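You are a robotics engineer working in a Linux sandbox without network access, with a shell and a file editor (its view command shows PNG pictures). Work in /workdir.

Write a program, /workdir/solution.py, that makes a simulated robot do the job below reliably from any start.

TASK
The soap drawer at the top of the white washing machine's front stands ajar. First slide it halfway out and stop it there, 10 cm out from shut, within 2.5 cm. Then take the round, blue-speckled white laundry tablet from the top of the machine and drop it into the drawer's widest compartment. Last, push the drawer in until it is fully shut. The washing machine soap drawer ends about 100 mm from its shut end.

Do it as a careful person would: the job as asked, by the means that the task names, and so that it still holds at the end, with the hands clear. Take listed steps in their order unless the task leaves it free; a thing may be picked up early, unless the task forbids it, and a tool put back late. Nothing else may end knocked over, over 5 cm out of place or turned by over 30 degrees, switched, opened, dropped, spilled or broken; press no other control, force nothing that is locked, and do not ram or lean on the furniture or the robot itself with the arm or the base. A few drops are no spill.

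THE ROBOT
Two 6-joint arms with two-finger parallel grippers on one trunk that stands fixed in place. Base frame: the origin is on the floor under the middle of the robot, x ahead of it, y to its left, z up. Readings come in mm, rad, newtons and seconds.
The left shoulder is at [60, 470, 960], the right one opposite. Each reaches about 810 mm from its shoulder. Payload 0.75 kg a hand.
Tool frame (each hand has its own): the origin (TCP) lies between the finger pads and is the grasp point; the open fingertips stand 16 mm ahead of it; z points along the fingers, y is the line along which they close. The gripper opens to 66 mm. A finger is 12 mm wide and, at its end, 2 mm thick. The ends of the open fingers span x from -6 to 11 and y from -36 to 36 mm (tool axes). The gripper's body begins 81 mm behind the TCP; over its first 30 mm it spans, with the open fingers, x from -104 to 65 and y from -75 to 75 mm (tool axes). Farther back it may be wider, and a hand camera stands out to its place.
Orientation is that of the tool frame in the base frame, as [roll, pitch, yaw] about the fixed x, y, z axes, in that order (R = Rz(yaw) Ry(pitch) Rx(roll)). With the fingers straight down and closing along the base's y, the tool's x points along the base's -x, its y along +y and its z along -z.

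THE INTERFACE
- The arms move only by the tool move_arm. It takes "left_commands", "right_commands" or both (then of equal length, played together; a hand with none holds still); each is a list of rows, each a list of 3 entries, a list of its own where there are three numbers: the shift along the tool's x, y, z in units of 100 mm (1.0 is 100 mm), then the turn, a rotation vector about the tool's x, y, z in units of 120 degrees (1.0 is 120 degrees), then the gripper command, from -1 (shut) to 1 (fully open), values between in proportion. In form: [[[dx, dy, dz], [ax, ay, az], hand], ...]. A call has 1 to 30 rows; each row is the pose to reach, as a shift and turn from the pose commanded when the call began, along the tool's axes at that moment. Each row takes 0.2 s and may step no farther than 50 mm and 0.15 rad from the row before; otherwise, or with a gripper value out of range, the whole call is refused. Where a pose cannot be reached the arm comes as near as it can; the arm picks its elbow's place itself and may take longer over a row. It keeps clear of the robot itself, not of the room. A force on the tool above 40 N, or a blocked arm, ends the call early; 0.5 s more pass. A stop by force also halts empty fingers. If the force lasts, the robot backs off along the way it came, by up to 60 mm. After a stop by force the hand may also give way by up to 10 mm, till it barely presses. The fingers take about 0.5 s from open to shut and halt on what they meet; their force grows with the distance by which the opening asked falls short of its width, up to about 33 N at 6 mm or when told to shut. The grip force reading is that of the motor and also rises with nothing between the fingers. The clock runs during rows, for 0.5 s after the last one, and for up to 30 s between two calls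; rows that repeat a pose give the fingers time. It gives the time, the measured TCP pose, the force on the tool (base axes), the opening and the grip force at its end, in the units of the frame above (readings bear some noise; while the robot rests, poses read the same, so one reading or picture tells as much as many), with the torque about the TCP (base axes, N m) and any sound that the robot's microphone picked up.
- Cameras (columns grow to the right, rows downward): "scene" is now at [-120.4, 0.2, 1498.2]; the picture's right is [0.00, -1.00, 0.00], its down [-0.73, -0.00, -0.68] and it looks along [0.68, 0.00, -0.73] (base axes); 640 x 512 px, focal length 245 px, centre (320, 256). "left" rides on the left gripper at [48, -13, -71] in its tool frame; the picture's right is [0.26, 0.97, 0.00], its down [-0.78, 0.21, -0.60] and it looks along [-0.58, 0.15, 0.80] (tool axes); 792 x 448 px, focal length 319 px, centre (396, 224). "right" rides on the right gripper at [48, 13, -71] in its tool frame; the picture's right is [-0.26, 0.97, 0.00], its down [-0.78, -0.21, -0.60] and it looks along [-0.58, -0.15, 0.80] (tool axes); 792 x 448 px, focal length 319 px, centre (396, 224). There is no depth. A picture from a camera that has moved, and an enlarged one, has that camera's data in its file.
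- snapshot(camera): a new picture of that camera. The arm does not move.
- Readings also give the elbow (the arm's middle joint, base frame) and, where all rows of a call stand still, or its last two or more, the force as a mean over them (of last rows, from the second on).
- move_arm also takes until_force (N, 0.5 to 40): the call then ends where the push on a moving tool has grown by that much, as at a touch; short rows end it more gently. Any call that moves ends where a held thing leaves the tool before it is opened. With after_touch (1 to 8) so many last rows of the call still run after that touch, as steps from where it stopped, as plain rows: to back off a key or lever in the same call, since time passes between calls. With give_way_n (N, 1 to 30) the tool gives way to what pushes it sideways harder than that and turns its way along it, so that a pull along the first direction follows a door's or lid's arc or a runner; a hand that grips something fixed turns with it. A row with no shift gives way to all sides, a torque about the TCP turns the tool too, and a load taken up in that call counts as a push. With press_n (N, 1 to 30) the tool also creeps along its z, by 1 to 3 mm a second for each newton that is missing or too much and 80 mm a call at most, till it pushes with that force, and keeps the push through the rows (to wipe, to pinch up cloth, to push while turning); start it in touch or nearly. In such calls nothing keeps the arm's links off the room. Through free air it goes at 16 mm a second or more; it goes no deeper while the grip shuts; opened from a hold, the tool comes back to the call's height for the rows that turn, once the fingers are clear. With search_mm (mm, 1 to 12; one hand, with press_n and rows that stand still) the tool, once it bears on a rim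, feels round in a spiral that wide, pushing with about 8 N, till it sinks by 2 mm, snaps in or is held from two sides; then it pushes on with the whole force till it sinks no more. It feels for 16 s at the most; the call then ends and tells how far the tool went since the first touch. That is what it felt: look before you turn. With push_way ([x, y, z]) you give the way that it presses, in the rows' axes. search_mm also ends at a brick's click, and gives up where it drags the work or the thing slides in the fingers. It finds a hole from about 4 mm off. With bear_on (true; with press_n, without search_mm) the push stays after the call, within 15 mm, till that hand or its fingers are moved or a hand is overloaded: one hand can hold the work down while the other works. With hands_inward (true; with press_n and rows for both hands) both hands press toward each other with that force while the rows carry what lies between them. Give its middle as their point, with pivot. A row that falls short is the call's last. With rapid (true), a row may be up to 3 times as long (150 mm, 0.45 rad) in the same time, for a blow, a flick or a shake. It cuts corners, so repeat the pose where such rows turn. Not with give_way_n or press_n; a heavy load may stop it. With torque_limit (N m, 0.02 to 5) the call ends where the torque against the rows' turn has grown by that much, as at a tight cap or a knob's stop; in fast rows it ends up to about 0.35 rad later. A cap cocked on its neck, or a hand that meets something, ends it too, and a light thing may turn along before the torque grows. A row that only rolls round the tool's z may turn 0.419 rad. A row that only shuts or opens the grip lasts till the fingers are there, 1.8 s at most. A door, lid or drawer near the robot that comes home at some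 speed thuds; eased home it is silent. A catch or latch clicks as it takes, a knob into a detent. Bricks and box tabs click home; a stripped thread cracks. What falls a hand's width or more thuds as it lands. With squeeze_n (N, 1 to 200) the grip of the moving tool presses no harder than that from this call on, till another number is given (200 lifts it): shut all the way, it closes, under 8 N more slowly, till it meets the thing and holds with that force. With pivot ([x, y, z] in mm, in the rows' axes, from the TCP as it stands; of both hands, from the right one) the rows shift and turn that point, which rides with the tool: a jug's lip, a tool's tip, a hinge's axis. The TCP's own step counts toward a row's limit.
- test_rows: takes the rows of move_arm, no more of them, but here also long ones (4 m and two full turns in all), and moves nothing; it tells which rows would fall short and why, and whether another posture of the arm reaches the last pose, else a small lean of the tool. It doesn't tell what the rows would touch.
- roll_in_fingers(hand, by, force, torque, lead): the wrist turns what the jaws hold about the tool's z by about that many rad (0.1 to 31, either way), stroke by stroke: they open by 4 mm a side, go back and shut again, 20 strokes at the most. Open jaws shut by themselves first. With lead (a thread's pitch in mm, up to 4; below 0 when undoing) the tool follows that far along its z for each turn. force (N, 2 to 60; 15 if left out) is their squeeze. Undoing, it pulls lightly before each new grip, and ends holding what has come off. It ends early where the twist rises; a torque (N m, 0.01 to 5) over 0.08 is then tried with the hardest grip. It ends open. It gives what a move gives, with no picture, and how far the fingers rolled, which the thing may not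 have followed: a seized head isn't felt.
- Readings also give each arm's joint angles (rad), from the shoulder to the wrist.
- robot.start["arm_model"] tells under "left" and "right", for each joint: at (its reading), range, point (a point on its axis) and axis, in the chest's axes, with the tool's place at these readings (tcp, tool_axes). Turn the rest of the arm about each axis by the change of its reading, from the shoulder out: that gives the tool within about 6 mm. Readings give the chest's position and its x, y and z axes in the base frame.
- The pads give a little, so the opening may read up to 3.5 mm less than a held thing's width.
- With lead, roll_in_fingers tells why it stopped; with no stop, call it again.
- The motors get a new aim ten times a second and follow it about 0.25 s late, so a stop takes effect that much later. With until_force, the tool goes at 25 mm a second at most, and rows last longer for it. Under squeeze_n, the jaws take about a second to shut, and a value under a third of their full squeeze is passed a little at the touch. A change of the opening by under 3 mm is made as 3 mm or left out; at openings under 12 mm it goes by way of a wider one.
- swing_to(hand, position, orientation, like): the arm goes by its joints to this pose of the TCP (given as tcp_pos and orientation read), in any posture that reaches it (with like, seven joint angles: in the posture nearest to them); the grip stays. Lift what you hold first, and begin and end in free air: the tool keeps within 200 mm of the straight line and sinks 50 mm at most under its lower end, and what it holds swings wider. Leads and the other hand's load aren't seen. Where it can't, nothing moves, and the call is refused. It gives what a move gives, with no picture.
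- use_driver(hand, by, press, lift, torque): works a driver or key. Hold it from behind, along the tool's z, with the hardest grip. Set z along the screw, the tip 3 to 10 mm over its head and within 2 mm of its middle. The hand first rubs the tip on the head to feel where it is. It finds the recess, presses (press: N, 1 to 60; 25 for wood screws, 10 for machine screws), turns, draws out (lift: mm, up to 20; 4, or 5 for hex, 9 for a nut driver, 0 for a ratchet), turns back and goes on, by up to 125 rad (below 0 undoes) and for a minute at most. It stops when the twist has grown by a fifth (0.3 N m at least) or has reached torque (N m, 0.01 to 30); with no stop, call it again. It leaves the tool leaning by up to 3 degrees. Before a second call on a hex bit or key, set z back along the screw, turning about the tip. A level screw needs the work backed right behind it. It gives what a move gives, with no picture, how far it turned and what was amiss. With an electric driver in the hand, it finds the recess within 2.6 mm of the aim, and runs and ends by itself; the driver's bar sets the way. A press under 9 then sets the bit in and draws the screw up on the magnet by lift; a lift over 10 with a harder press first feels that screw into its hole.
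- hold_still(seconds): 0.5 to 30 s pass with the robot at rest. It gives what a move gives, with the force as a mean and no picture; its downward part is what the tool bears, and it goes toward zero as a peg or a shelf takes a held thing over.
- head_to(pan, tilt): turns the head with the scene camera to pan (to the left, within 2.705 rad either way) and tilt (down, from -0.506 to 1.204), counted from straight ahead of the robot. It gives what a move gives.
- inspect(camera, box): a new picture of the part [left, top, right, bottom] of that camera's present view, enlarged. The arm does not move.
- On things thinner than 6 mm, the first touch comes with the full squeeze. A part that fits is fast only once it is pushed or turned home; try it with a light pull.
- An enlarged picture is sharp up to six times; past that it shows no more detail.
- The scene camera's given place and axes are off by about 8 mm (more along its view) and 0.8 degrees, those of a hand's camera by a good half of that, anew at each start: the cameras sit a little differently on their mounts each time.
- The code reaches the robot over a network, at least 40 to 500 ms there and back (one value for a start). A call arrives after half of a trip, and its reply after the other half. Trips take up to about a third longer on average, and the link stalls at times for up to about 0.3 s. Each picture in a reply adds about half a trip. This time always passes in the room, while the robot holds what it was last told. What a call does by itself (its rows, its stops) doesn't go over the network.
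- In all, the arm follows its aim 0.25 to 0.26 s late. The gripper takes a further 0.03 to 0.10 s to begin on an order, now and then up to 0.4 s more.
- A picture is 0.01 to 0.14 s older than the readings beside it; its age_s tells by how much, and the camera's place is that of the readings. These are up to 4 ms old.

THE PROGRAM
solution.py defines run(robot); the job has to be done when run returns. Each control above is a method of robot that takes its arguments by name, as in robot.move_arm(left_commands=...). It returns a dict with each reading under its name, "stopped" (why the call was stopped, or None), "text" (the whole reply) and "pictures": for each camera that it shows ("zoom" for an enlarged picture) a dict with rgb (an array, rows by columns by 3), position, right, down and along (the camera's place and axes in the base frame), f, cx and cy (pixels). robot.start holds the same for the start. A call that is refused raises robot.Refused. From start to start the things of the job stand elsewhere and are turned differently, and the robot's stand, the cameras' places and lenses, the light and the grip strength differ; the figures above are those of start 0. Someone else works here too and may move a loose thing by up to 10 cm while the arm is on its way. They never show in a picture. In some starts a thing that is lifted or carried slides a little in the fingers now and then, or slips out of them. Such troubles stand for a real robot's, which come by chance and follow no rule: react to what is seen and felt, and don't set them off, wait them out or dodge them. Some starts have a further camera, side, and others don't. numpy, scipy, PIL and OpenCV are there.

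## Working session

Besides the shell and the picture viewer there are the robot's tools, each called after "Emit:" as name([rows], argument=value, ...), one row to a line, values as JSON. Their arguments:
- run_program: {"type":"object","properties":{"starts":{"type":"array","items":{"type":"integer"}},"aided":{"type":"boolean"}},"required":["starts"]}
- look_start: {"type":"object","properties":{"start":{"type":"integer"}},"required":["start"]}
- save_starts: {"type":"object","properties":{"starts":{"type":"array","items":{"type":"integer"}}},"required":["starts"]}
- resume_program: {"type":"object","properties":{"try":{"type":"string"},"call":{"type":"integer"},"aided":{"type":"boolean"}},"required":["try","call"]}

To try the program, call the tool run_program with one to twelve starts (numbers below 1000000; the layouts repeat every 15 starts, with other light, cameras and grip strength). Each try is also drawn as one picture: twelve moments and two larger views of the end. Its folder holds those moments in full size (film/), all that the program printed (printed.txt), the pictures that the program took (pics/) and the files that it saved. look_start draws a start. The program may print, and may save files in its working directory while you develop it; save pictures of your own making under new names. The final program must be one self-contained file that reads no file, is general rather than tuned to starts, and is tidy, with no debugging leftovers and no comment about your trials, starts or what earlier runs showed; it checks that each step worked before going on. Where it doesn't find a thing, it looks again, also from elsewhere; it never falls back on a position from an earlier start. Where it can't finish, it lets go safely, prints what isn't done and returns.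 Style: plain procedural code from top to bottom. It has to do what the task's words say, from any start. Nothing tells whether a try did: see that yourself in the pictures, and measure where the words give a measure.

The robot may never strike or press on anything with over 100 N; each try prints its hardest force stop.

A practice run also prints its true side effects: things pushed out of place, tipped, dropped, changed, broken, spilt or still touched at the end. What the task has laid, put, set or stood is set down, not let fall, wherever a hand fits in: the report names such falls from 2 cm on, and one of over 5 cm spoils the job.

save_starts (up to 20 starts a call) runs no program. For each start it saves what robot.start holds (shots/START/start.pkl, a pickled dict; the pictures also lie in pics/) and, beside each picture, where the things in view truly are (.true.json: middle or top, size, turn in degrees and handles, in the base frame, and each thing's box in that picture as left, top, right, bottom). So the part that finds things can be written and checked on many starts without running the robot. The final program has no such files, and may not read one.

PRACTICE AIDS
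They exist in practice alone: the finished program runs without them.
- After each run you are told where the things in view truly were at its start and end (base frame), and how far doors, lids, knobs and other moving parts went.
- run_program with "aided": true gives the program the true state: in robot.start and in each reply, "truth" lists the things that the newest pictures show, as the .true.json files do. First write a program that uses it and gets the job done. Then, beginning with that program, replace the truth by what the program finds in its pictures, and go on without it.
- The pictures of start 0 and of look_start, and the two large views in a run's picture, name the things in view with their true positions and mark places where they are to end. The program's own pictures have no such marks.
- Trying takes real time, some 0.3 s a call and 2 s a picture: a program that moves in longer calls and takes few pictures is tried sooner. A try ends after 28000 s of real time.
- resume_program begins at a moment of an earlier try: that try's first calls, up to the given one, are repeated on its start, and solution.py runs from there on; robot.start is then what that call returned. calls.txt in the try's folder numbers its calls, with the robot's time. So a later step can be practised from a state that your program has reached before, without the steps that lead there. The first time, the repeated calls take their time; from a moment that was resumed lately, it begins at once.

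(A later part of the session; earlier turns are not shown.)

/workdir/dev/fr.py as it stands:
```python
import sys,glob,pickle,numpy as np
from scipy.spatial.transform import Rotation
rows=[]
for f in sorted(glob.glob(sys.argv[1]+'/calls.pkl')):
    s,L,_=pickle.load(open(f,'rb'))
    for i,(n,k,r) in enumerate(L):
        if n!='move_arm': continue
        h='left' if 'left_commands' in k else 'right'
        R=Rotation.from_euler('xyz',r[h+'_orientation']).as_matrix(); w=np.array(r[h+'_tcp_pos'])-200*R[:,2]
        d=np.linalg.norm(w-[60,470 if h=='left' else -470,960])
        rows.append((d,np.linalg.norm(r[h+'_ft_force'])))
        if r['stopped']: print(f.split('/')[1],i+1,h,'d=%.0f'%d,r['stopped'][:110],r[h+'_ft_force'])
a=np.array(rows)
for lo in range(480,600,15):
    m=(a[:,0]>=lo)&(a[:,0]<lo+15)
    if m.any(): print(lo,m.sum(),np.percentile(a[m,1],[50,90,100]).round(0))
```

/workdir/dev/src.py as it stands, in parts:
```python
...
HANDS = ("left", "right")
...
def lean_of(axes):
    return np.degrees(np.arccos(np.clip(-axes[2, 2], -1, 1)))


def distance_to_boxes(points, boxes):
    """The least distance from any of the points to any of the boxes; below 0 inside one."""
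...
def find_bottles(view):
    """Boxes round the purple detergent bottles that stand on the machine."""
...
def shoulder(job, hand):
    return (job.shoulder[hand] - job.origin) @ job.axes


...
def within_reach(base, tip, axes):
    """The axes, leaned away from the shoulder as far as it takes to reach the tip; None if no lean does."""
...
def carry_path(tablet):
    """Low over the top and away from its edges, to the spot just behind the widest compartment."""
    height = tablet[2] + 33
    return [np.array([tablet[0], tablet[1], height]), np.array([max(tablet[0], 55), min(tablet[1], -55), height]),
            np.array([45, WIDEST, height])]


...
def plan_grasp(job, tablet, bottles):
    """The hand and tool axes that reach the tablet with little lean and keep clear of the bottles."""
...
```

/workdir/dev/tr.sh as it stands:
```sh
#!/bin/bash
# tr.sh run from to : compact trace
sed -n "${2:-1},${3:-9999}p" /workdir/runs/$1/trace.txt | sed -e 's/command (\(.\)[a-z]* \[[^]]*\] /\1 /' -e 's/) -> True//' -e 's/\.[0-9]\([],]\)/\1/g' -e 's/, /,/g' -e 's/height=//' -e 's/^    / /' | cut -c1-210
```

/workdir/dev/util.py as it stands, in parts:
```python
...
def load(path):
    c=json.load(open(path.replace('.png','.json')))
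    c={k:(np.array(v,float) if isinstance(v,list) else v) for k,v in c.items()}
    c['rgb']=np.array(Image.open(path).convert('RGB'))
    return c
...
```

Emit:
run_program(starts=[23,24,28,30,31,32,33,34,35,36,37,38])

```text
start 23: the program ran to its end; ended at 191 s after 107 calls; force stops 0; side effects: none; picture: runs/014_start23/film.png
truly, at the start (base frame, mm): washing machine soap drawer middle [427.0, -114.0, 770.0], slid to 40.0 (shut 0.0, open 200.0); laundry tablet middle [661.0, -180.0, 859.0], turned 149.0 degrees; washing machine soap drawer inside top [450.0, -70.0, 741.0], turned -90.0 degrees; lid middle [640.0, -440.0, 1116.0], turned -90.0 degrees; washing machine program dial middle [376.0, -295.0, 776.0], turned to 0.0 degrees (shut 0.0, open 315.0); laundry detergent middle [640.0, -440.0, 991.0], turned -90.0 degrees; washing machine power button middle [384.0, -450.0, 760.0], slid to -0.0 (shut 0.0, open 2.0); washing machine start button middle [384.0, -555.0, 760.0], slid to -0.0 (shut 0.0, open 2.0)
truly, at the end (base frame, mm): washing machine soap drawer middle [467.0, -114.0, 770.0], slid to 0.0 (shut 0.0, open 200.0); laundry tablet middle [448.0, -67.0, 750.0], turned 100.0 degrees; washing machine start button middle [384.0, -555.0, 760.0], slid to -0.0 (shut 0.0, open 2.0); washing machine power button middle [384.0, -450.0, 760.0], slid to -0.0 (shut 0.0, open 2.0); washing machine program dial middle [376.0, -295.0, 776.0], turned to 0.0 degrees (shut 0.0, open 315.0); lid middle [640.0, -440.0, 1116.0], turned -90.0 degrees; laundry detergent middle [640.0, -440.0, 991.0], turned -90.0 degrees; tumble dryer water tank middle [438.0, -752.0, 768.0], slid to 0.0 (shut 0.0, open 200.0)
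truly, parts that move: washing machine soap drawer slides from 0 (shut) to 200 (open) mm: 40 at the start, 0 to 99.3 on the way, 0 at the end; washing machine program dial turns from 0 (shut) to 315 (open) degrees: 0 at the start, 0 to 0 on the way, 0 at the end; washing machine power button slides from 0 (shut) to 2 (open) mm: -0 at the start, -0 to -0 on the way, -0 at the end; washing machine start button slides from 0 (shut) to 2 (open) mm: -0 at the start, -0 to -0 on the way, -0 at the end; tumble dryer water tank slides from 0 (shut) to 200 (open) mm: 0 at the start, 0 to 0 on the way, 0 at the end; washing machine door turns from 0 (shut) to 130 (open) degrees: 0 at the start, 0 to 0 on the way, 0 at the end; washer water tap turns from 0 (shut) to 90 (open) degrees: 0 at the start, 0 to 0 on the way, 0 at the end; washing machine drum turns from 0 (shut) to 120 (open) degrees: -0 at the start, -0 to -0 on the way, -0 at the end
Done.

start 24: the program ran to its end; ended at 142 s after 90 calls; force stops 0; side effects: none; picture: runs/014_start24/film.png
truly, at the start (base frame, mm): washing machine soap drawer middle [477.0, 36.0, 770.0], slid to 40.0 (shut 0.0, open 200.0); laundry tablet middle [606.0, 83.0, 859.0], turned -83.0 degrees; washing machine soap drawer inside top [500.0, 80.0, 741.0], turned -90.0 degrees; washing machine program dial middle [426.0, -145.0, 776.0], turned to 0.0 degrees (shut 0.0, open 315.0); washing machine power button middle [434.0, -300.0, 760.0], slid to -0.0 (shut 0.0, open 2.0); lid middle [690.0, -290.0, 1116.0], turned -90.0 degrees; laundry detergent middle [690.0, -290.0, 991.0], turned -90.0 degrees; washing machine start button middle [434.0, -405.0, 760.0], slid to -0.0 (shut 0.0, open 2.0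)
truly, at the end (base frame, mm): washing machine soap drawer middle [517.0, 36.0, 770.0], slid to 0.0 (shut 0.0, open 200.0); laundry tablet middle [493.0, 84.0, 750.0], turned -38.0 degrees; washing machine start button middle [434.0, -405.0, 760.0], slid to -0.0 (shut 0.0, open 2.0); tumble dryer water tank middle [488.0, -602.0, 768.0], slid to 0.0 (shut 0.0, open 200.0); washing machine power button middle [434.0, -300.0, 760.0], slid to -0.0 (shut 0.0, open 2.0); tumble dryer program dial middle [406.0, -785.0, 776.0], turned to 0.0 degrees (shut 0.0, open 315.0)
truly, parts that move: washing machine soap drawer slides from 0 (shut) to 200 (open) mm: 40 at the start, 0 to 97.8 on the way, 0 at the end; washing machine program dial turns from 0 (shut) to 315 (open) degrees: 0 at the start, 0 to 0 on the way, 0 at the end; washing machine power button slides from 0 (shut) to 2 (open) mm: -0 at the start, -0 to -0 on the way, -0 at the end; washing machine start button slides from 0 (shut) to 2 (open) mm: -0 at the start, -0 to -0 on the way, -0 at the end; tumble dryer water tank slides from 0 (shut) to 200 (open) mm: 0 at the start, 0 to 0 on the way, 0 at the end; tumble dryer program dial turns from 0 (shut) to 315 (open) degrees: 0 at the start, 0 to 0 on the way, 0 at the end; washing machine door turns from 0 (shut) to 130 (open) degrees: 0 at the start, 0 to 0 on the way, 0 at the end; washer water tap turns from 0 (shut) to 90 (open) degrees: 0 at the start, 0 to 0 on the way, 0 at the end
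Done.

start 28: the program ran to its end; ended at 129 s after 87 calls; force stops 0; side effects: none; picture: runs/014_start28/film.png
truly, at the start (base frame, mm): washing machine soap drawer middle [527.0, 86.0, 770.0], slid to 40.0 (shut 0.0, open 200.0); laundry tablet middle [572.0, 180.0, 859.0], turned -46.0 degrees; washing machine soap drawer inside top [550.0, 130.0, 741.0], turned -90.0 degrees; washing machine program dial middle [476.0, -95.0, 776.0], turned to 0.0 degrees (shut 0.0, open 315.0); washing machine power button middle [484.0, -250.0, 760.0], slid to -0.0 (shut 0.0, open 2.0)
truly, at the end (base frame, mm): washing machine soap drawer middle [567.0, 86.0, 770.0], slid to 0.0 (shut 0.0, open 200.0); laundry tablet middle [544.0, 127.0, 750.0], turned -22.0 degrees; tumble dryer water tank middle [538.0, -552.0, 768.0], slid to 0.0 (shut 0.0, open 200.0); washing machine start button middle [484.0, -355.0, 760.0], slid to -0.0 (shut 0.0, open 2.0); tumble dryer program dial middle [456.0, -735.0, 776.0], turned to 0.0 degrees (shut 0.0, open 315.0)
truly, parts that move: washing machine soap drawer slides from 0 (shut) to 200 (open) mm: 40 at the start, 0 to 103.4 on the way, 0 at the end; washing machine program dial turns from 0 (shut) to 315 (open) degrees: 0 at the start, 0 to 0 on the way, 0 at the end; washing machine power button slides from 0 (shut) to 2 (open) mm: -0 at the start, -0 to -0 on the way, -0 at the end; tumble dryer water tank slides from 0 (shut) to 200 (open) mm: 0 at the start, 0 to 0 on the way, 0 at the end; tumble dryer program dial turns from 0 (shut) to 315 (open) degrees: 0 at the start, 0 to 0 on the way, 0 at the end; washing machine start button slides from 0 (shut) to 2 (open) mm: -0 at the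 start, -0 to -0 on the way, -0 at the end; washing machine door turns from 0 (shut) to 130 (open) degrees: 0 at the start, 0 to 0 on the way, 0 at the end
Done.

start 30: the program ran to its end; ended at 142 s after 85 calls; force stops 0; side effects: none; picture: runs/014_start30/film.png
truly, at the start (base frame, mm): washing machine soap drawer middle [527.0, 36.0, 770.0], slid to 40.0 (shut 0.0, open 200.0); laundry tablet middle [538.0, -63.0, 859.0], turned -79.0 degrees; washing machine soap drawer inside top [550.0, 80.0, 741.0], turned -90.0 degrees; washing machine program dial middle [476.0, -145.0, 776.0], turned to 0.0 degrees (shut 0.0, open 315.0); washing machine power button middle [484.0, -300.0, 760.0], slid to -0.0 (shut 0.0, open 2.0); washing machine start button middle [484.0, -405.0, 760.0], slid to -0.0 (shut 0.0, open 2.0); laundry detergent middle [740.0, -290.0, 991.0], turned -90.0 degrees
truly, at the end (base frame, mm): washing machine soap drawer middle [567.0, 36.0, 770.0], slid to 0.0 (shut 0.0, open 200.0); laundry tablet middle [547.0, 81.0, 750.0], turned -114.0 degrees; washing machine start button middle [484.0, -405.0, 760.0], slid to -0.0 (shut 0.0, open 2.0); tumble dryer water tank middle [538.0, -602.0, 768.0], slid to 0.0 (shut 0.0, open 200.0); tumble dryer program dial middle [456.0, -785.0, 776.0], turned to 0.0 degrees (shut 0.0, open 315.0)
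truly, parts that move: washing machine soap drawer slides from 0 (shut) to 200 (open) mm: 40 at the start, 0 to 98.1 on the way, 0 at the end; washing machine program dial turns from 0 (shut) to 315 (open) degrees: 0 at the start, 0 to 0 on the way, 0 at the end; washing machine power button slides from 0 (shut) to 2 (open) mm: -0 at the start, -0 to -0 on the way, -0 at the end; washing machine start button slides from 0 (shut) to 2 (open) mm: -0 at the start, -0 to -0 on the way, -0 at the end; tumble dryer water tank slides from 0 (shut) to 200 (open) mm: 0 at the start, 0 to 0 on the way, 0 at the end; tumble dryer program dial turns from 0 (shut) to 315 (open) degrees: 0 at the start, 0 to 0 on the way, 0 at the end; washing machine door turns from 0 (shut) to 130 (open) degrees: 0 at the start, 0 to 0 on the way, 0 at the end
Done.

start 31: the program ran to its end; ended at 166 s after 88 calls; force stops 0; side effects: none; picture: runs/014_start31/film.png
truly, at the start (base frame, mm): washing machine soap drawer middle [477.0, 36.0, 770.0], slid to 40.0 (shut 0.0, open 200.0); laundry tablet middle [540.0, -248.0, 859.0], turned 79.0 degrees; washing machine soap drawer inside top [500.0, 80.0, 741.0], turned -90.0 degrees; washing machine program dial middle [426.0, -145.0, 776.0], turned to 0.0 degrees (shut 0.0, open 315.0); washing machine power button middle [434.0, -300.0, 760.0], slid to -0.0 (shut 0.0, open 2.0); lid middle [690.0, -290.0, 1116.0], turned -90.0 degrees; laundry detergent middle [690.0, -290.0, 991.0], turned -90.0 degrees; washing machine start button middle [434.0, -405.0, 760.0], slid to -0.0 (shut 0.0, open 2.0)
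truly, at the end (base frame, mm): washing machine soap drawer middle [517.0, 36.0, 770.0], slid to 0.0 (shut 0.0, open 200.0); laundry tablet middle [495.0, 94.0, 750.0], turned -20.0 degrees; washing machine start button middle [434.0, -405.0, 760.0], slid to -0.0 (shut 0.0, open 2.0); tumble dryer water tank middle [488.0, -602.0, 768.0], slid to 0.0 (shut 0.0, open 200.0); washing machine power button middle [434.0, -300.0, 760.0], slid to -0.0 (shut 0.0, open 2.0); tumble dryer program dial middle [406.0, -785.0, 776.0], turned to 0.0 degrees (shut 0.0, open 315.0)
truly, parts that move: washing machine soap drawer slides from 0 (shut) to 200 (open) mm: 40 at the start, 0 to 99.4 on the way, 0 at the end; washing machine program dial turns from 0 (shut) to 315 (open) degrees: 0 at the start, 0 to 0 on the way, 0 at the end; washing machine power button slides from 0 (shut) to 2 (open) mm: -0 at the start, -0 to -0 on the way, -0 at the end; washing machine start button slides from 0 (shut) to 2 (open) mm: -0 at the start, -0 to -0 on the way, -0 at the end; tumble dryer water tank slides from 0 (shut) to 200 (open) mm: 0 at the start, 0 to 0 on the way, 0 at the end; tumble dryer program dial turns from 0 (shut) to 315 (open) degrees: 0 at the start, 0 to 0 on the way, 0 at the end; washing machine door turns from 0 (shut) to 130 (open) degrees: 0 at the start, 0 to 0 on the way, 0 at the end
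Done.

start 32: the program ran to its end; ended at 136 s after 88 calls; force stops 0; side effects: none; picture: runs/014_start32/film.png
truly, at the start (base frame, mm): washing machine soap drawer middle [477.0, 36.0, 770.0], slid to 40.0 (shut 0.0, open 200.0); laundry tablet middle [480.0, -51.0, 859.0], turned 52.0 degrees; washing machine soap drawer inside top [500.0, 80.0, 741.0], turned -90.0 degrees; washing machine program dial middle [426.0, -145.0, 776.0], turned to 0.0 degrees (shut 0.0, open 315.0)
truly, at the end (base frame, mm): washing machine soap drawer middle [517.0, 36.0, 770.0], slid to 0.0 (shut 0.0, open 200.0); laundry tablet middle [491.0, 98.0, 750.0], turned 25.0 degrees; tumble dryer water tank middle [488.0, -602.0, 768.0], slid to 0.0 (shut 0.0, open 200.0); washing machine power button middle [434.0, -300.0, 760.0], slid to -0.0 (shut 0.0, open 2.0); tumble dryer program dial middle [406.0, -785.0, 776.0], turned to 0.0 degrees (shut 0.0, open 315.0)
truly, parts that move: washing machine soap drawer slides from 0 (shut) to 200 (open) mm: 40 at the start, 0 to 102.4 on the way, 0 at the end; washing machine program dial turns from 0 (shut) to 315 (open) degrees: 0 at the start, 0 to 0 on the way, 0 at the end; tumble dryer water tank slides from 0 (shut) to 200 (open) mm: 0 at the start, 0 to 0 on the way, 0 at the end; tumble dryer program dial turns from 0 (shut) to 315 (open) degrees: 0 at the start, 0 to 0 on the way, 0 at the end; washing machine start button slides from 0 (shut) to 2 (open) mm: -0 at the start, -0 to -0 on the way, -0 at the end; washing machine power button slides from 0 (shut) to 2 (open) mm: -0 at the start, -0 to -0 on the way, -0 at the end; washing machine door turns from 0 (shut) to 130 (open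) degrees: 0 at the start, 0 to 0 on the way, 0 at the end
Done.

start 33: the program ran to its end; ended at 144 s after 93 calls; force stops 0; side effects: none; picture: runs/014_start33/film.png
truly, at the start (base frame, mm): washing machine soap drawer middle [477.0, 36.0, 770.0], slid to 40.0 (shut 0.0, open 200.0); laundry tablet middle [538.0, -105.0, 859.0], turned -160.0 degrees; washing machine soap drawer inside top [500.0, 80.0, 741.0], turned -90.0 degrees; washing machine program dial middle [426.0, -145.0, 776.0], turned to 0.0 degrees (shut 0.0, open 315.0); washing machine power button middle [434.0, -300.0, 760.0], slid to -0.0 (shut 0.0, open 2.0)
truly, at the end (base frame, mm): washing machine soap drawer middle [517.0, 36.0, 770.0], slid to 0.0 (shut 0.0, open 200.0); laundry tablet middle [548.0, 73.0, 750.0], turned 173.0 degrees; washing machine start button middle [434.0, -405.0, 760.0], slid to -0.0 (shut 0.0, open 2.0); tumble dryer water tank middle [488.0, -602.0, 768.0], slid to 0.0 (shut 0.0, open 200.0); tumble dryer program dial middle [406.0, -785.0, 776.0], turned to 0.0 degrees (shut 0.0, open 315.0)
truly, parts that move: washing machine soap drawer slides from 0 (shut) to 200 (open) mm: 40 at the start, 0 to 100.7 on the way, 0 at the end; washing machine program dial turns from 0 (shut) to 315 (open) degrees: 0 at the start, 0 to 0 on the way, 0 at the end; washing machine power button slides from 0 (shut) to 2 (open) mm: -0 at the start, -0 to -0 on the way, -0 at the end; tumble dryer water tank slides from 0 (shut) to 200 (open) mm: 0 at the start, 0 to 0 on the way, 0 at the end; tumble dryer program dial turns from 0 (shut) to 315 (open) degrees: 0 at the start, 0 to 0 on the way, 0 at the end; washing machine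 start button slides from 0 (shut) to 2 (open) mm: -0 at the start, -0 to -0 on the way, -0 at the end; washing machine door turns from 0 (shut) to 130 (open) degrees: 0 at the start, 0 to 0 on the way, 0 at the end
Done.

start 34: the program ran to its end; ended at 162 s after 91 calls; force stops 0; side effects: none; picture: runs/014_start34/film.png
truly, at the start (base frame, mm): washing machine soap drawer middle [477.0, 36.0, 770.0], slid to 40.0 (shut 0.0, open 200.0); laundry tablet middle [560.0, -288.0, 859.0], turned -94.0 degrees; washing machine soap drawer inside top [500.0, 80.0, 741.0], turned -90.0 degrees; washing machine program dial middle [426.0, -145.0, 776.0], turned to 0.0 degrees (shut 0.0, open 315.0); washing machine power button middle [434.0, -300.0, 760.0], slid to -0.0 (shut 0.0, open 2.0); lid middle [690.0, -290.0, 1116.0], turned -90.0 degrees; laundry detergent middle [690.0, -290.0, 991.0], turned -90.0 degrees; washing machine start button middle [434.0, -405.0, 760.0], slid to -0.0 (shut 0.0, open 2.0)
truly, at the end (base frame, mm): washing machine soap drawer middle [517.0, 36.0, 770.0], slid to 0.0 (shut 0.0, open 200.0); laundry tablet middle [479.0, 96.0, 750.0], turned -96.0 degrees; washing machine start button middle [434.0, -405.0, 760.0], slid to -0.0 (shut 0.0, open 2.0); tumble dryer water tank middle [488.0, -602.0, 768.0], slid to 0.0 (shut 0.0, open 200.0); tumble dryer program dial middle [406.0, -785.0, 776.0], turned to 0.0 degrees (shut 0.0, open 315.0)
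truly, parts that move: washing machine soap drawer slides from 0 (shut) to 200 (open) mm: 40 at the start, 0 to 100 on the way, 0 at the end; washing machine program dial turns from 0 (shut) to 315 (open) degrees: 0 at the start, 0 to 0 on the way, 0 at the end; washing machine power button slides from 0 (shut) to 2 (open) mm: -0 at the start, -0 to -0 on the way, -0 at the end; washing machine start button slides from 0 (shut) to 2 (open) mm: -0 at the start, -0 to -0 on the way, -0 at the end; tumble dryer water tank slides from 0 (shut) to 200 (open) mm: 0 at the start, 0 to 0 on the way, 0 at the end; tumble dryer program dial turns from 0 (shut) to 315 (open) degrees: 0 at the start, 0 to 0 on the way, 0 at the end; washing machine door turns from 0 (shut) to 130 (open) degrees: 0 at the start, 0 to 0 on the way, 0 at the end
Done.

start 35: the program ran to its end; ended at 140 s after 94 calls; force stops 0; side effects: none; picture: runs/014_start35/film.png
truly, at the start (base frame, mm): washing machine soap drawer middle [527.0, -14.0, 770.0], slid to 40.0 (shut 0.0, open 200.0); laundry tablet middle [593.0, -195.0, 859.0], turned -117.0 degrees; washing machine soap drawer inside top [550.0, 30.0, 741.0], turned -90.0 degrees; washing machine program dial middle [476.0, -195.0, 776.0], turned to 0.0 degrees (shut 0.0, open 315.0)
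truly, at the end (base frame, mm): washing machine soap drawer middle [567.0, -14.0, 770.0], slid to 0.0 (shut 0.0, open 200.0); laundry tablet middle [547.0, 49.0, 750.0], turned -147.0 degrees; washing machine start button middle [484.0, -455.0, 760.0], slid to -0.0 (shut 0.0, open 2.0); tumble dryer water tank middle [538.0, -652.0, 768.0], slid to 0.0 (shut 0.0, open 200.0)
truly, parts that move: washing machine soap drawer slides from 0 (shut) to 200 (open) mm: 40 at the start, 0 to 99.2 on the way, 0 at the end; washing machine program dial turns from 0 (shut) to 315 (open) degrees: 0 at the start, 0 to 0 on the way, 0 at the end; tumble dryer water tank slides from 0 (shut) to 200 (open) mm: 0 at the start, 0 to 0 on the way, 0 at the end; washing machine start button slides from 0 (shut) to 2 (open) mm: -0 at the start, -0 to -0 on the way, -0 at the end; washing machine power button slides from 0 (shut) to 2 (open) mm: -0 at the start, -0 to -0 on the way, -0 at the end; washing machine door turns from 0 (shut) to 130 (open) degrees: 0 at the start, 0 to 0 on the way, 0 at the end
Done.

start 36: the program ran to its end; ended at 151 s after 92 calls; force stops 0; side effects: none; picture: runs/014_start36/film.png
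truly, at the start (base frame, mm): washing machine soap drawer middle [527.0, 36.0, 770.0], slid to 40.0 (shut 0.0, open 200.0); laundry tablet middle [578.0, -195.0, 859.0], turned -115.0 degrees; washing machine soap drawer inside top [550.0, 80.0, 741.0], turned -90.0 degrees; washing machine program dial middle [476.0, -145.0, 776.0], turned to 0.0 degrees (shut 0.0, open 315.0); washing machine power button middle [484.0, -300.0, 760.0], slid to -0.0 (shut 0.0, open 2.0); lid middle [740.0, -290.0, 1116.0], turned -90.0 degrees
truly, at the end (base frame, mm): washing machine soap drawer middle [567.0, 36.0, 770.0], slid to 0.0 (shut 0.0, open 200.0); laundry tablet middle [575.0, 76.0, 759.0], turned -56.0 degrees; washing machine start button middle [484.0, -405.0, 760.0], slid to -0.0 (shut 0.0, open 2.0); tumble dryer water tank middle [538.0, -602.0, 768.0], slid to 0.0 (shut 0.0, open 200.0); tumble dryer program dial middle [456.0, -785.0, 776.0], turned to 0.0 degrees (shut 0.0, open 315.0)
truly, parts that move: washing machine soap drawer slides from 0 (shut) to 200 (open) mm: 40 at the start, 0 to 101.4 on the way, 0 at the end; washing machine program dial turns from 0 (shut) to 315 (open) degrees: 0 at the start, 0 to 0 on the way, 0 at the end; washing machine power button slides from 0 (shut) to 2 (open) mm: -0 at the start, -0 to -0 on the way, -0 at the end; tumble dryer water tank slides from 0 (shut) to 200 (open) mm: 0 at the start, 0 to 0 on the way, 0 at the end; tumble dryer program dial turns from 0 (shut) to 315 (open) degrees: 0 at the start, 0 to 0 on the way, 0 at the end; washing machine start button slides from 0 (shut) to 2 (open) mm: -0 at the start, -0 to -0 on the way, -0 at the end; washing machine door turns from 0 (shut) to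 130 (open) degrees: 0 at the start, 0 to 0 on the way, 0 at the end
Done.

start 37: the program ran to its end; ended at 134 s after 88 calls; force stops 0; side effects: none; picture: runs/014_start37/film.png
truly, at the start (base frame, mm): washing machine soap drawer middle [427.0, 36.0, 770.0], slid to 40.0 (shut 0.0, open 200.0); laundry tablet middle [485.0, -58.0, 859.0], turned 114.0 degrees; washing machine soap drawer inside top [450.0, 80.0, 741.0], turned -90.0 degrees; washing machine program dial middle [376.0, -145.0, 776.0], turned to 0.0 degrees (shut 0.0, open 315.0); washing machine power button middle [384.0, -300.0, 760.0], slid to -0.0 (shut 0.0, open 2.0); lid middle [640.0, -290.0, 1116.0], turned -90.0 degrees; laundry detergent middle [640.0, -290.0, 991.0], turned -90.0 degrees
truly, at the end (base frame, mm): washing machine soap drawer middle [467.0, 36.0, 770.0], slid to 0.0 (shut 0.0, open 200.0); laundry tablet middle [442.0, 98.0, 750.0], turned 77.0 degrees; washing machine start button middle [384.0, -405.0, 760.0], slid to -0.0 (shut 0.0, open 2.0); tumble dryer water tank middle [438.0, -602.0, 768.0], slid to 0.0 (shut 0.0, open 200.0); washing machine power button middle [384.0, -300.0, 760.0], slid to -0.0 (shut 0.0, open 2.0); tumble dryer program dial middle [356.0, -785.0, 776.0], turned to 0.0 degrees (shut 0.0, open 315.0)
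truly, parts that move: washing machine soap drawer slides from 0 (shut) to 200 (open) mm: 40 at the start, 0 to 102.3 on the way, 0 at the end; washing machine program dial turns from 0 (shut) to 315 (open) degrees: 0 at the start, 0 to 0 on the way, 0 at the end; washing machine power button slides from 0 (shut) to 2 (open) mm: -0 at the start, -0 to -0 on the way, -0 at the end; washing machine start button slides from 0 (shut) to 2 (open) mm: -0 at the start, -0 to -0 on the way, -0 at the end; tumble dryer water tank slides from 0 (shut) to 200 (open) mm: 0 at the start, 0 to 0 on the way, 0 at the end; tumble dryer program dial turns from 0 (shut) to 315 (open) degrees: 0 at the start, 0 to 0 on the way, 0 at the end; washing machine door turns from 0 (shut) to 130 (open) degrees: 0 at the start, 0 to 0 on the way, 0 at the end
Done.

start 38: the program ran to its end; ended at 217 s after 128 calls; force stops 0; side effects: none; picture: runs/014_start38/film.png
truly, at the start (base frame, mm): washing machine soap drawer middle [427.0, -114.0, 770.0], slid to 40.0 (shut 0.0, open 200.0); laundry tablet middle [661.0, -180.0, 859.0], turned 149.0 degrees; washing machine soap drawer inside top [450.0, -70.0, 741.0], turned -90.0 degrees; washing machine program dial middle [376.0, -295.0, 776.0], turned to 0.0 degrees (shut 0.0, open 315.0); lid middle [640.0, -440.0, 1116.0], turned -90.0 degrees
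truly, at the end (base frame, mm): washing machine soap drawer middle [467.0, -114.0, 770.0], slid to -0.0 (shut 0.0, open 200.0); laundry tablet middle [456.0, -69.0, 750.0], turned 115.0 degrees; washing machine start button middle [384.0, -555.0, 760.0], slid to -0.0 (shut 0.0, open 2.0); washing machine power button middle [384.0, -450.0, 760.0], slid to -0.0 (shut 0.0, open 2.0); washing machine program dial middle [376.0, -295.0, 776.0], turned to 0.0 degrees (shut 0.0, open 315.0); lid middle [640.0, -440.0, 1116.0], turned -90.0 degrees; laundry detergent middle [640.0, -440.0, 991.0], turned -90.0 degrees; tumble dryer water tank middle [438.0, -752.0, 768.0], slid to 0.0 (shut 0.0, open 200.0)
truly, parts that move: washing machine soap drawer slides from 0 (shut) to 200 (open) mm: 40 at the start, -0 to 100.3 on the way, -0 at the end; washing machine program dial turns from 0 (shut) to 315 (open) degrees: 0 at the start, 0 to 0 on the way, 0 at the end; washing machine start button slides from 0 (shut) to 2 (open) mm: -0 at the start, -0 to -0 on the way, -0 at the end; washing machine power button slides from 0 (shut) to 2 (open) mm: -0 at the start, -0 to -0 on the way, -0 at the end; tumble dryer water tank slides from 0 (shut) to 200 (open) mm: 0 at the start, 0 to 0 on the way, 0 at the end; washing machine door turns from 0 (shut) to 130 (open) degrees: 0 at the start, 0 to 0 on the way, 0 at the end; washer water tap turns from 0 (shut) to 90 (open) degrees: 0 at the start, 0 to 0 on the way, 0 at the end; washing machine drum turns from 0 (shut) to 120 (open) degrees: -0 at the start, -0 to -0 on the way, -0 at the end
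Done.
```

```bash
cd /workdir && for r in runs/014_*; do echo "$r picks=$(grep -c 'pick_tablet' $r/trace.txt) deliver=$(grep -c 'deliver_tablet' $r/trace.txt) left=$(grep -c 'left the tool' $r/trace.txt) pulls=$(grep -c pull_drawer $r/trace.txt) pushes=$(grep -c push_drawer $r/trace.txt) lh_false=$(grep 'locate_hand' $r/trace.txt | grep -c False) $(tail -1 $r/trace.txt)"; done; python dev/fr.py 'runs/014*'; dev/tr.sh 014_start38 | grep -v '^ ' | grep -v find_tablet | tail -42
```

```text
runs/014_start23 picks=2 deliver=2 left=1 pulls=1 pushes=1 lh_false=0 cpu 23 calls 107
runs/014_start24 picks=1 deliver=1 left=0 pulls=1 pushes=1 lh_false=0 cpu 20 calls 90
runs/014_start28 picks=1 deliver=1 left=0 pulls=1 pushes=1 lh_false=0 cpu 20 calls 87
runs/014_start30 picks=1 deliver=1 left=0 pulls=1 pushes=1 lh_false=0 cpu 20 calls 85
runs/014_start31 picks=1 deliver=1 left=0 pulls=1 pushes=1 lh_false=0 cpu 20 calls 88
runs/014_start32 picks=1 deliver=1 left=0 pulls=1 pushes=1 lh_false=0 cpu 20 calls 88
runs/014_start33 picks=1 deliver=1 left=0 pulls=1 pushes=1 lh_false=0 cpu 19 calls 93
runs/014_start34 picks=1 deliver=1 left=0 pulls=1 pushes=1 lh_false=0 cpu 20 calls 91
runs/014_start35 picks=1 deliver=1 left=0 pulls=1 pushes=1 lh_false=0 cpu 20 calls 94
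runs/014_start36 picks=1 deliver=1 left=0 pulls=1 pushes=1 lh_false=0 cpu 20 calls 92
runs/014_start37 picks=1 deliver=1 left=0 pulls=1 pushes=1 lh_false=0 cpu 20 calls 88
runs/014_start38 picks=3 deliver=3 left=2 pulls=1 pushes=1 lh_false=0 cpu 27 calls 128
014_start23 44 right d=490 stopped in row 6 (right hand): the held thing left the tool; the commanded pose is now the measured one [-5.8, -8.4, -2.6]
014_start38 45 right d=440 stopped in row 17 (right hand): the held thing left the tool; the commanded pose is now the measured one [-0.5, 0.9, 0.2]
014_start38 66 right d=532 stopped in row 3 (right hand): the held thing left the tool; the commanded pose is now the measured one [7.9, 8.4, 3.0]
480 119 [ 8. 22. 27.]
495 76 [17. 23. 31.]
510 78 [ 9. 23. 33.]
525 65 [12. 25. 31.]
540 82 [17. 26. 31.]
555 83 [ 9. 24. 32.]
570 73 [22. 31. 35.]
[31] look_for_tablet (right [273,-180,859]) -> {centre=[259,-179,859] 9.00 score=0.73 sure=True} tip=[214,-211,933] off=[-2,-2,0] w=66.0 shift=[-12,15,8] turn=[0,2,-3] q=0.35 mq=0.87
[33] settle (right [240,-188,887] (2.50 2.50 5) tip=[240,-188,887] off=[-3,-1,-0] w=66.0
[34] look_for_tablet (right [273,-180,859]) -> {centre=[260,-175,859] 9.00 score=0.82 sure=True} tip=[240,-188,885] off=[-3,-1,-0] w=66.0 shift=[-12,15,6] turn=[0,2,-3] q=0.35 mq=0.87
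[40] lower (right [262,-174,855] tip=[264,-172,857] off=[2,1,5] w=65.8
[41] look_for_tablet (right [273,-180,859]) -> {centre=[262,-170,859] 9.00 score=0.83 sure=True} tip=[264,-172,857] off=[2,1,5] w=65.8 shift=[-12,15,6] turn=[0,2,-3] q=0.35 mq=0.87
[42] pick_tablet (right lean37 tip=[267,-179,856] off=[6,-4,5] w=35.1
[45] deliver_tablet (right) -> False tip=[45,-70,875] off=[0,0,0] w=10.0
[49] measure_drawer () -> 100.53
[51] survey_top () -> ({centre=[84,-85,861] 9.00 score=0.86 sure=True} (..))
[51] plan_grasp ([84,-85,861] (..)) -> (right lean10)
[54] look_for_tablet (right [84,-85,861]) -> {centre=[82,-93,859] 9.00 score=0.79 sure=True} tip=[59,-113,950] off=[-0,-3,5] w=66.0 shift=[-12,15,5] turn=[0,2,-3] q=0.35 mq=0.87
[56] settle (right [79,-97,887] (2.50 2.50 5) tip=[80,-96,890] off=[-1,0,6] w=66.0
[57] look_for_tablet (right [84,-85,861]) -> {centre=[81,-88,859] 9.00 score=0.93 sure=True} tip=[80,-96,888] off=[-1,0,6] w=66.0 shift=[-12,15,3] turn=[0,2,-3] q=0.35 mq=0.87
[61] lower (right [82,-88,855] tip=[82,-86,855] off=[3,2,10] w=66.0
[62] look_for_tablet (right [84,-85,861]) -> {centre=[81,-86,859] 9.00 score=0.91 sure=True} tip=[82,-86,855] off=[3,2,10] w=66.0 shift=[-12,15,2] turn=[0,2,-3] q=0.35 mq=0.87
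[63] pick_tablet (right lean10 tip=[81,-88,852] off=[2,0,8] w=35.1
[66] deliver_tablet (right) -> False tip=[45,-70,872] off=[0,0,0] w=6.6
[70] measure_drawer () -> 100.55
[72] survey_top () -> ({centre=[61,-74,861] 9.00 score=0.87 sure=True} (..))
[72] plan_grasp ([61,-74,861] (..)) -> (right lean10)
[75] look_for_tablet (right [61,-74,861]) -> {centre=[59,-82,859] 9.00 score=0.80 sure=True} tip=[35,-102,951] off=[-2,-3,4] w=66.0 shift=[-12,15,3] turn=[0,2,-3] q=0.35 mq=0.87
[77] settle (right [55,-86,887] (2.50 2.50 5) tip=[56,-85,891] off=[-1,0,7] w=66.0
[78] look_for_tablet (right [61,-74,861]) -> {centre=[58,-77,859] 9.00 score=0.96 sure=True} tip=[56,-85,890] off=[-1,0,7] w=66.0 shift=[-12,15,2] turn=[0,2,-3] q=0.35 mq=0.87
[82] lower (right [58,-76,855] tip=[58,-77,855] off=[2,0,11] w=66.0
[83] look_for_tablet (right [61,-74,861]) -> {centre=[57,-74,859] 9.00 score=0.96 sure=True} tip=[58,-77,855] off=[2,0,11] w=66.0 shift=[-12,15,2] turn=[0,2,-3] q=0.35 mq=0.87
[84] pick_tablet (right lean10 tip=[58,-78,852] off=[2,-0,8] w=34.6
[87] release_pose (right) -> ([-42,-69,808] lean6) tip=[45,-72,871] off=[0,-2,-14] w=34.6
[89] locate_hand (right 12 tip=[-40,-69,874] off=[0,-2,-10] w=34.6 shift=[-11,17,1] turn=[3,3,-2] q=0.77 mq=0.87
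[89] settle (right [-42,-69,867] (2 2 8) tip=[-40,-69,874] off=[0,-2,-10] w=34.6
[90] locate_hand (right 3 tip=[-41,-69,874] off=[0,-2,-10] w=34.6 shift=[-12,17,1] turn=[3,3,-2] q=0.72 mq=0.87
[99] lower (right [-42,-69,808] tip=[-42,-69,808] off=[0,3,10] w=34.6
[100] deliver_tablet (right tip=[-42,-70,806] off=[1,1,7] w=43.6
[103] measure_drawer () -> 100.55
[105] locate_hand (right 8 tip=[-42,-72,913] off=[-0,-4,3] w=65.5 shift=[-11,19,1] turn=[3,2,-1] q=0.65 mq=0.87
[107] tablet_in_drawer (
[108] measure_drawer () -> 100.54
[110] locate_hand (right 10 tip=[-116,-117,923] off=[0,-2,3] w=65.5 shift=[-12,15,-1] turn=[3,3,-2] q=0.59 mq=0.87
[112] settle (right [-130,-110,848] (3 5 10) tip=[-130,-109,857] off=[4,2,9] w=21.6
[118] lower (right [-130,-110,803] tip=[-129,-110,802] off=[2,4,9] w=21.6
[127] push_drawer (0
[128] measure_drawer () -> 0.49
cpu 27 calls 128
```

View /workdir/runs/014_start38/film.png

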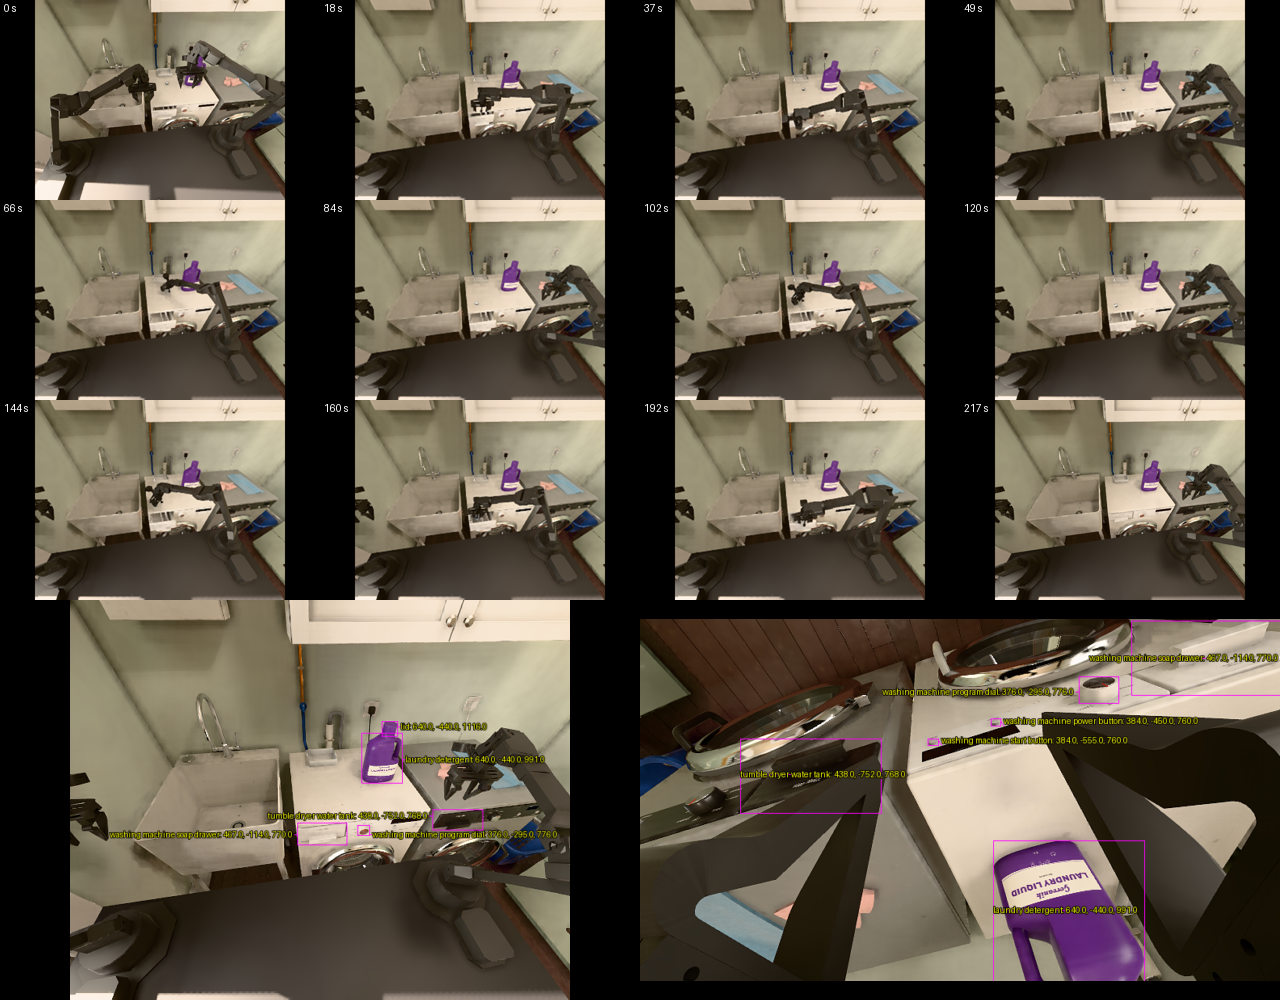

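```bash
cd /workdir && cat > dev/plan_grid.py <<'E'
import sys; sys.path.insert(0,'/workdir/dev')
from src import *
import pickle
s,L,_=pickle.load(open('runs/014_start38/calls.pkl','rb'))
sh={h:np.add(s["chest position"], s["arm_model"][h]["point"][1]) for h in HANDS}
T=pickle.load(open('runs/014_start38/tabs.pkl','rb'))
bott=find_bottles(T[0][1][0]); print(bott)
for O in eval(sys.argv[1]):
    job=SimpleNamespace(origin=np.array([*O,0.]),axes=np.eye(3),shoulder=sh)
    print('origin',O)
    for x in range(380,10,-40):
        row=''
        for y in range(-20,-581,-35):
            t=np.array([x,y,859.])
            if distance_to_boxes(t[None],bott)<18: row+='  ## '; continue
            try:
                h,a=plan_grasp(job,t,bott)
                d=within_reach(shoulder(job,h),carry_path(t)[-1],a)
                row+=' %s%2.0f%s'%(h[0],lean_of(a),'!' if d is None or lean_of(d)>52 else ' ')
            except RuntimeError: row+='  -- '
        print('%3d'%x,row)
E
(python dev/plan_grid.py "[(488,150),(488,200),(388,0)]" > /tmp/p1.txt &  python dev/plan_grid.py "[(438,150),(488,100),(388,200)]" > /tmp/p2.txt; wait); cat /tmp/p1.txt /tmp/p2.txt
```

```text
[array([[ 211.05334792, -538.65789383,  850.        ],
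       [ 306.05334792, -354.89499778, 1140.        ]])]
origin (488, 150)
380   --   --   --   --   --   --   --   --   --   --   --   --   --   --   --   --   -- 
340   --   --   --   --   --   --   --   --   --   --   --   --   --   --   --   --   -- 
300   --   --   --   --   --   --   --   --   --   --   ##   ##   ##   ##   ##   ##   -- 
260   --   --   --   --   --   --   --   --   --   --   ##   ##   ##   ##   ##   ##   -- 
220   --   --   --   --   --   --   --   --   --   --   ##   ##   ##   ##   ##   ##  r46 
180  l43  l43   --   --   --   --  r46  r46! r46! r46! r46! r46! r46! r46! r46! r46! r46 
140  l34  l40  l43  l46   --  r46  r43  r37  r31  r43  r43! r43! r43! r43! r40! r37! r34 
100  l25  l28  l34  l43  r46  r40  r34  r28  r22  r19  r16  r25  r25  r19  r22! r19  r19 
 60  l16  l22  l28  l34  r37  r31  r25  r19  r13  r10  r10  r10  r10  r10  r10  r10  r10 
 20  l10  l13  l19  l25  l31  r22  r16  r10  r10  r10  r10  r10  r10  r10  r10  r10  r10 
origin (488, 200)
380   --   --   --   --   --   --   --   --   --   --   --   --   --   --   --   --   -- 
340   --   --   --   --   --   --   --   --   --   --   --   --   --   --   --   --   -- 
300   --   --   --   --   --   --   --   --   --   --   ##   ##   ##   ##   ##   ##   -- 
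260   --   --   --   --   --   --   --   --   --   --   ##   ##   ##   ##   ##   ##   -- 
220  l43  l46   --   --   --   --   --   --   --   --   ##   ##   ##   ##   ##   ##  r46!
180  l37  l43  l43  l46   --   --   --   --  r46! r46! r46! r46! r46! r46! r46! r46! r46!
140  l28  l31  l37  l43  l43   --  r46! r46! r40! r43! r37! r40! r40! r40! r40! r34! r34!
100  l16  l22  l28  l34  l40  l43  r43! r34! r31! r25! r25! r19! r25! r25! r22! r22! r19!
 60  l10  l13  l19  l25  l31  l37  r34! r28! r22! r16! r10! r10! r10! r10! r10! r10! r10!
 20  l10  l10  l10  l16  l22  l28  l37  r19! r10! r10! r10! r10! r10! r10! r10! r10! r10!
origin (388, 0)
380   --   --   --   --   --   --   --   --   --   --   --   --   --   --   --   --   -- 
340   --   --   --   --   --  r46  r46  r46   --   --   --   --   --   --   --   --   -- 
300   --   --   --  r43  r43  r40  r37  r46  r46   --   ##   ##   ##   ##   ##   ##   -- 
260   --  r46  r43  r40  r34  r31  r28  r43  r46   --   ##   ##   ##   ##   ##   ##   -- 
220  r43  r40  r34  r28  r25  r19  r16  r34  r46  r46   ##   ##   ##   ##   ##   ##  r46 
180  r37  r31  r25  r19  r16  r10  r10  r19  r43  r46  r46  r46  r46  r46  r46  r46  r46 
140  r31  r22  r16  r13  r10  r10  r10  r10  r16  r34  r37  r40  r40  r37  r40  r37  r34 
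100  r22  r16  r10  r10  r10  r10  r10  r10  r10  r10  r16  r25  r22  r22  r22  r16  r10 
 60  r16  r10  r10  r10  r10  r10  r10  r10  r10  r10  r10  r10  r10  r10  r10  r10  r10 
 20  r10  r10  r10  r10  r10  r10  r10  r10  r10  r10  r10  r10  r10  r10  r10  r10  r10 
[array([[ 211.05334792, -538.65789383,  850.        ],
       [ 306.05334792, -354.89499778, 1140.        ]])]
origin (438, 150)
380   --   --   --   --   --   --   --   --   --   --   --   --   --   --   --   --   -- 
340   --   --   --   --   --   --   --   --   --   --   --   --   --   --   --   --   -- 
300   --   --   --   --   --   --   --   --   --   --   ##   ##   ##   ##   ##   ##   -- 
260  l46   --   --   --   --   --   --   --   --   --   ##   ##   ##   ##   ##   ##   -- 
220  l40  l43  l46   --   --   --  r46  r46! r46!  --   ##   ##   ##   ##   ##   ##  r46 
180  l31  l37  l43  l43  r46  r43  r40  r43  r31  r46! r46! r46! r46! r46! r46! r46  r46 
140  l22  l28  l34  l40  r43  r37  r31  r28  r28  r34! r43  r43  r43  r43  r40  r37  r34 
100  l13  l19  l25  l31  r34  r28  r22  r16  r10  r10  r16  r22  r25  r22  r25  r19  r19 
 60  l10  l10  l16  l22  l31  r19  r13  r10  r10  r10  r10  r10  r10  r10  r10  r10  r10 
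 20  l10  l10  l10  l16  l22  r13  r10  r10  r10  r10  r10  r10  r10  r10  r10  r10  r10 
origin (488, 100)
380   --   --   --   --   --   --   --   --   --   --   --   --   --   --   --   --   -- 
340   --   --   --   --   --   --   --   --   --   --   --   --   --   --   --   --   -- 
300   --   --   --   --   --   --   --   --   --   --   ##   ##   ##   ##   ##   ##   -- 
260   --   --   --   --   --   --   --   --   --   --   ##   ##   ##   ##   ##   ##   -- 
220   --   --   --   --   --   --   --  r46   --   --   ##   ##   ##   ##   ##   ##  r46 
180  l46   --   --   --   --  r43  r43  r40  r46! r46! r46  r46! r46! r46  r46  r46  r46 
140  l40  l43   --  r46  r43  r40  r34  r28  r25  r43  r43  r43  r40  r40  r40  r37  r34 
100  l31  l37  l43  r43  r37  r31  r25  r19  r16  r13  r10  r25  r19  r25  r22  r22  r19 
 60  l25  l28  l37  r34  r28  r22  r16  r10  r10  r10  r10  r10  r10  r10  r10  r10  r10 
 20  l16  l22  l28  r25  r19  r13  r10  r10  r10  r10  r10  r10  r10  r10  r10  r10  r10 
origin (388, 200)
380   --   --   --   --   --   --   --   --   --   --   --   --   --   --   --   --   -- 
340   --   --   --   --   --   --   --   --   --   --   --   --   --   --   --   --   -- 
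300  l43  l43  l46   --   --   --   --   --   --   --   ##   ##   ##   ##   ##   ##   -- 
260  l31  l37  l43  l43   --   --   --   --   --   --   ##   ##   ##   ##   ##   ##   -- 
220  l22  l25  l31  l37  l43  l46  r46  r46! r46!  --   ##   ##   ##   ##   ##   ##  r46 
180  l13  l16  l22  l28  l34  l40  r40  r34  r46! r46! r46! r46! r46! r46! r46! r46  r46 
140  l10  l10  l13  l19  l25  l34  r28  r22  r22  r46  r46  r46  r43  r43  r43! r37  r34 
100  l10  l10  l10  l13  l19  l25  r22  r16  r10  r10  r10  r19  r19  r22  r25  r22  r10 
 60  l10  l10  l10  l10  l10  l19  r13  r10  r10  r10  r10  r10  r10  r10  r10  r10  r10 
 20  l10  l10  l10  l10  l10  l13  l19  r10  r10  r10  r10  r10  r10  r10  r10  r10  r10 
```

```bash
cd /workdir && for r in runs/0*; do [ -f $r/trace.txt ] && { n=$(grep -c 'survey_top' $r/trace.txt); [ $n -gt 1 ] && echo "$r $(grep -E 'survey_top|left the tool' $r/trace.txt | head -4 | sed -e 's/.*centre=\(\[[^]]*\]\).*/\1/' -e 's/.*left the tool.*/SLIP/' -e 's/.*None.*/None/' | tr '\n' ' ')"; }; done
```

```text
runs/008_start0 [49.2, -212.5, 859.0] [551.5, -108.3, 867.9] 
runs/008_start13 [82.9, -18.8, 859.0] [124.8, -89.0, 859.0] None 
runs/008_start9 [169.3, -66.8, 858.8] None 
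runs/011_start5 [104.7, -294.6, 858.9] [104.8, -294.6, 858.9] [105.0, -294.6, 859.0] [102.2, -307.8, 858.9] 
runs/011_start6 [90.0, -344.7, 859.0] [90.0, -344.8, 859.0] [90.0, -344.7, 859.0] 
runs/012_start15 [45.9, -212.9, 862.1] [60.6, -273.4, 862.3] 
runs/012_start26 [146.2, -167.1, 861.1] [92.4, -187.9, 860.1] 
runs/012_start27 [22.6, -207.5, 861.4] [66.0, -277.8, 862.0] [-41.6, -554.9, 870.2] [-38.8, -557.2, 866.2] 
runs/012_start5 [100.4, -294.5, 862.5] [103.1, -220.8, 862.4] 
runs/013_start10 [177.1, -140.9, 862.1] [123.0, -170.9, 860.8] 
runs/013_start18 [98.1, -254.7, 861.2] [70.1, -189.9, 862.5] 
runs/013_start21 [86.3, -344.8, 862.1] [21.7, -374.0, 869.5] 
runs/014_start23 [269.7, -179.7, 862.1] SLIP [17.6, -80.3, 861.5] 
runs/014_start38 [273.3, -180.8, 859.5] SLIP [84.7, -85.6, 861.5] SLIP 
```

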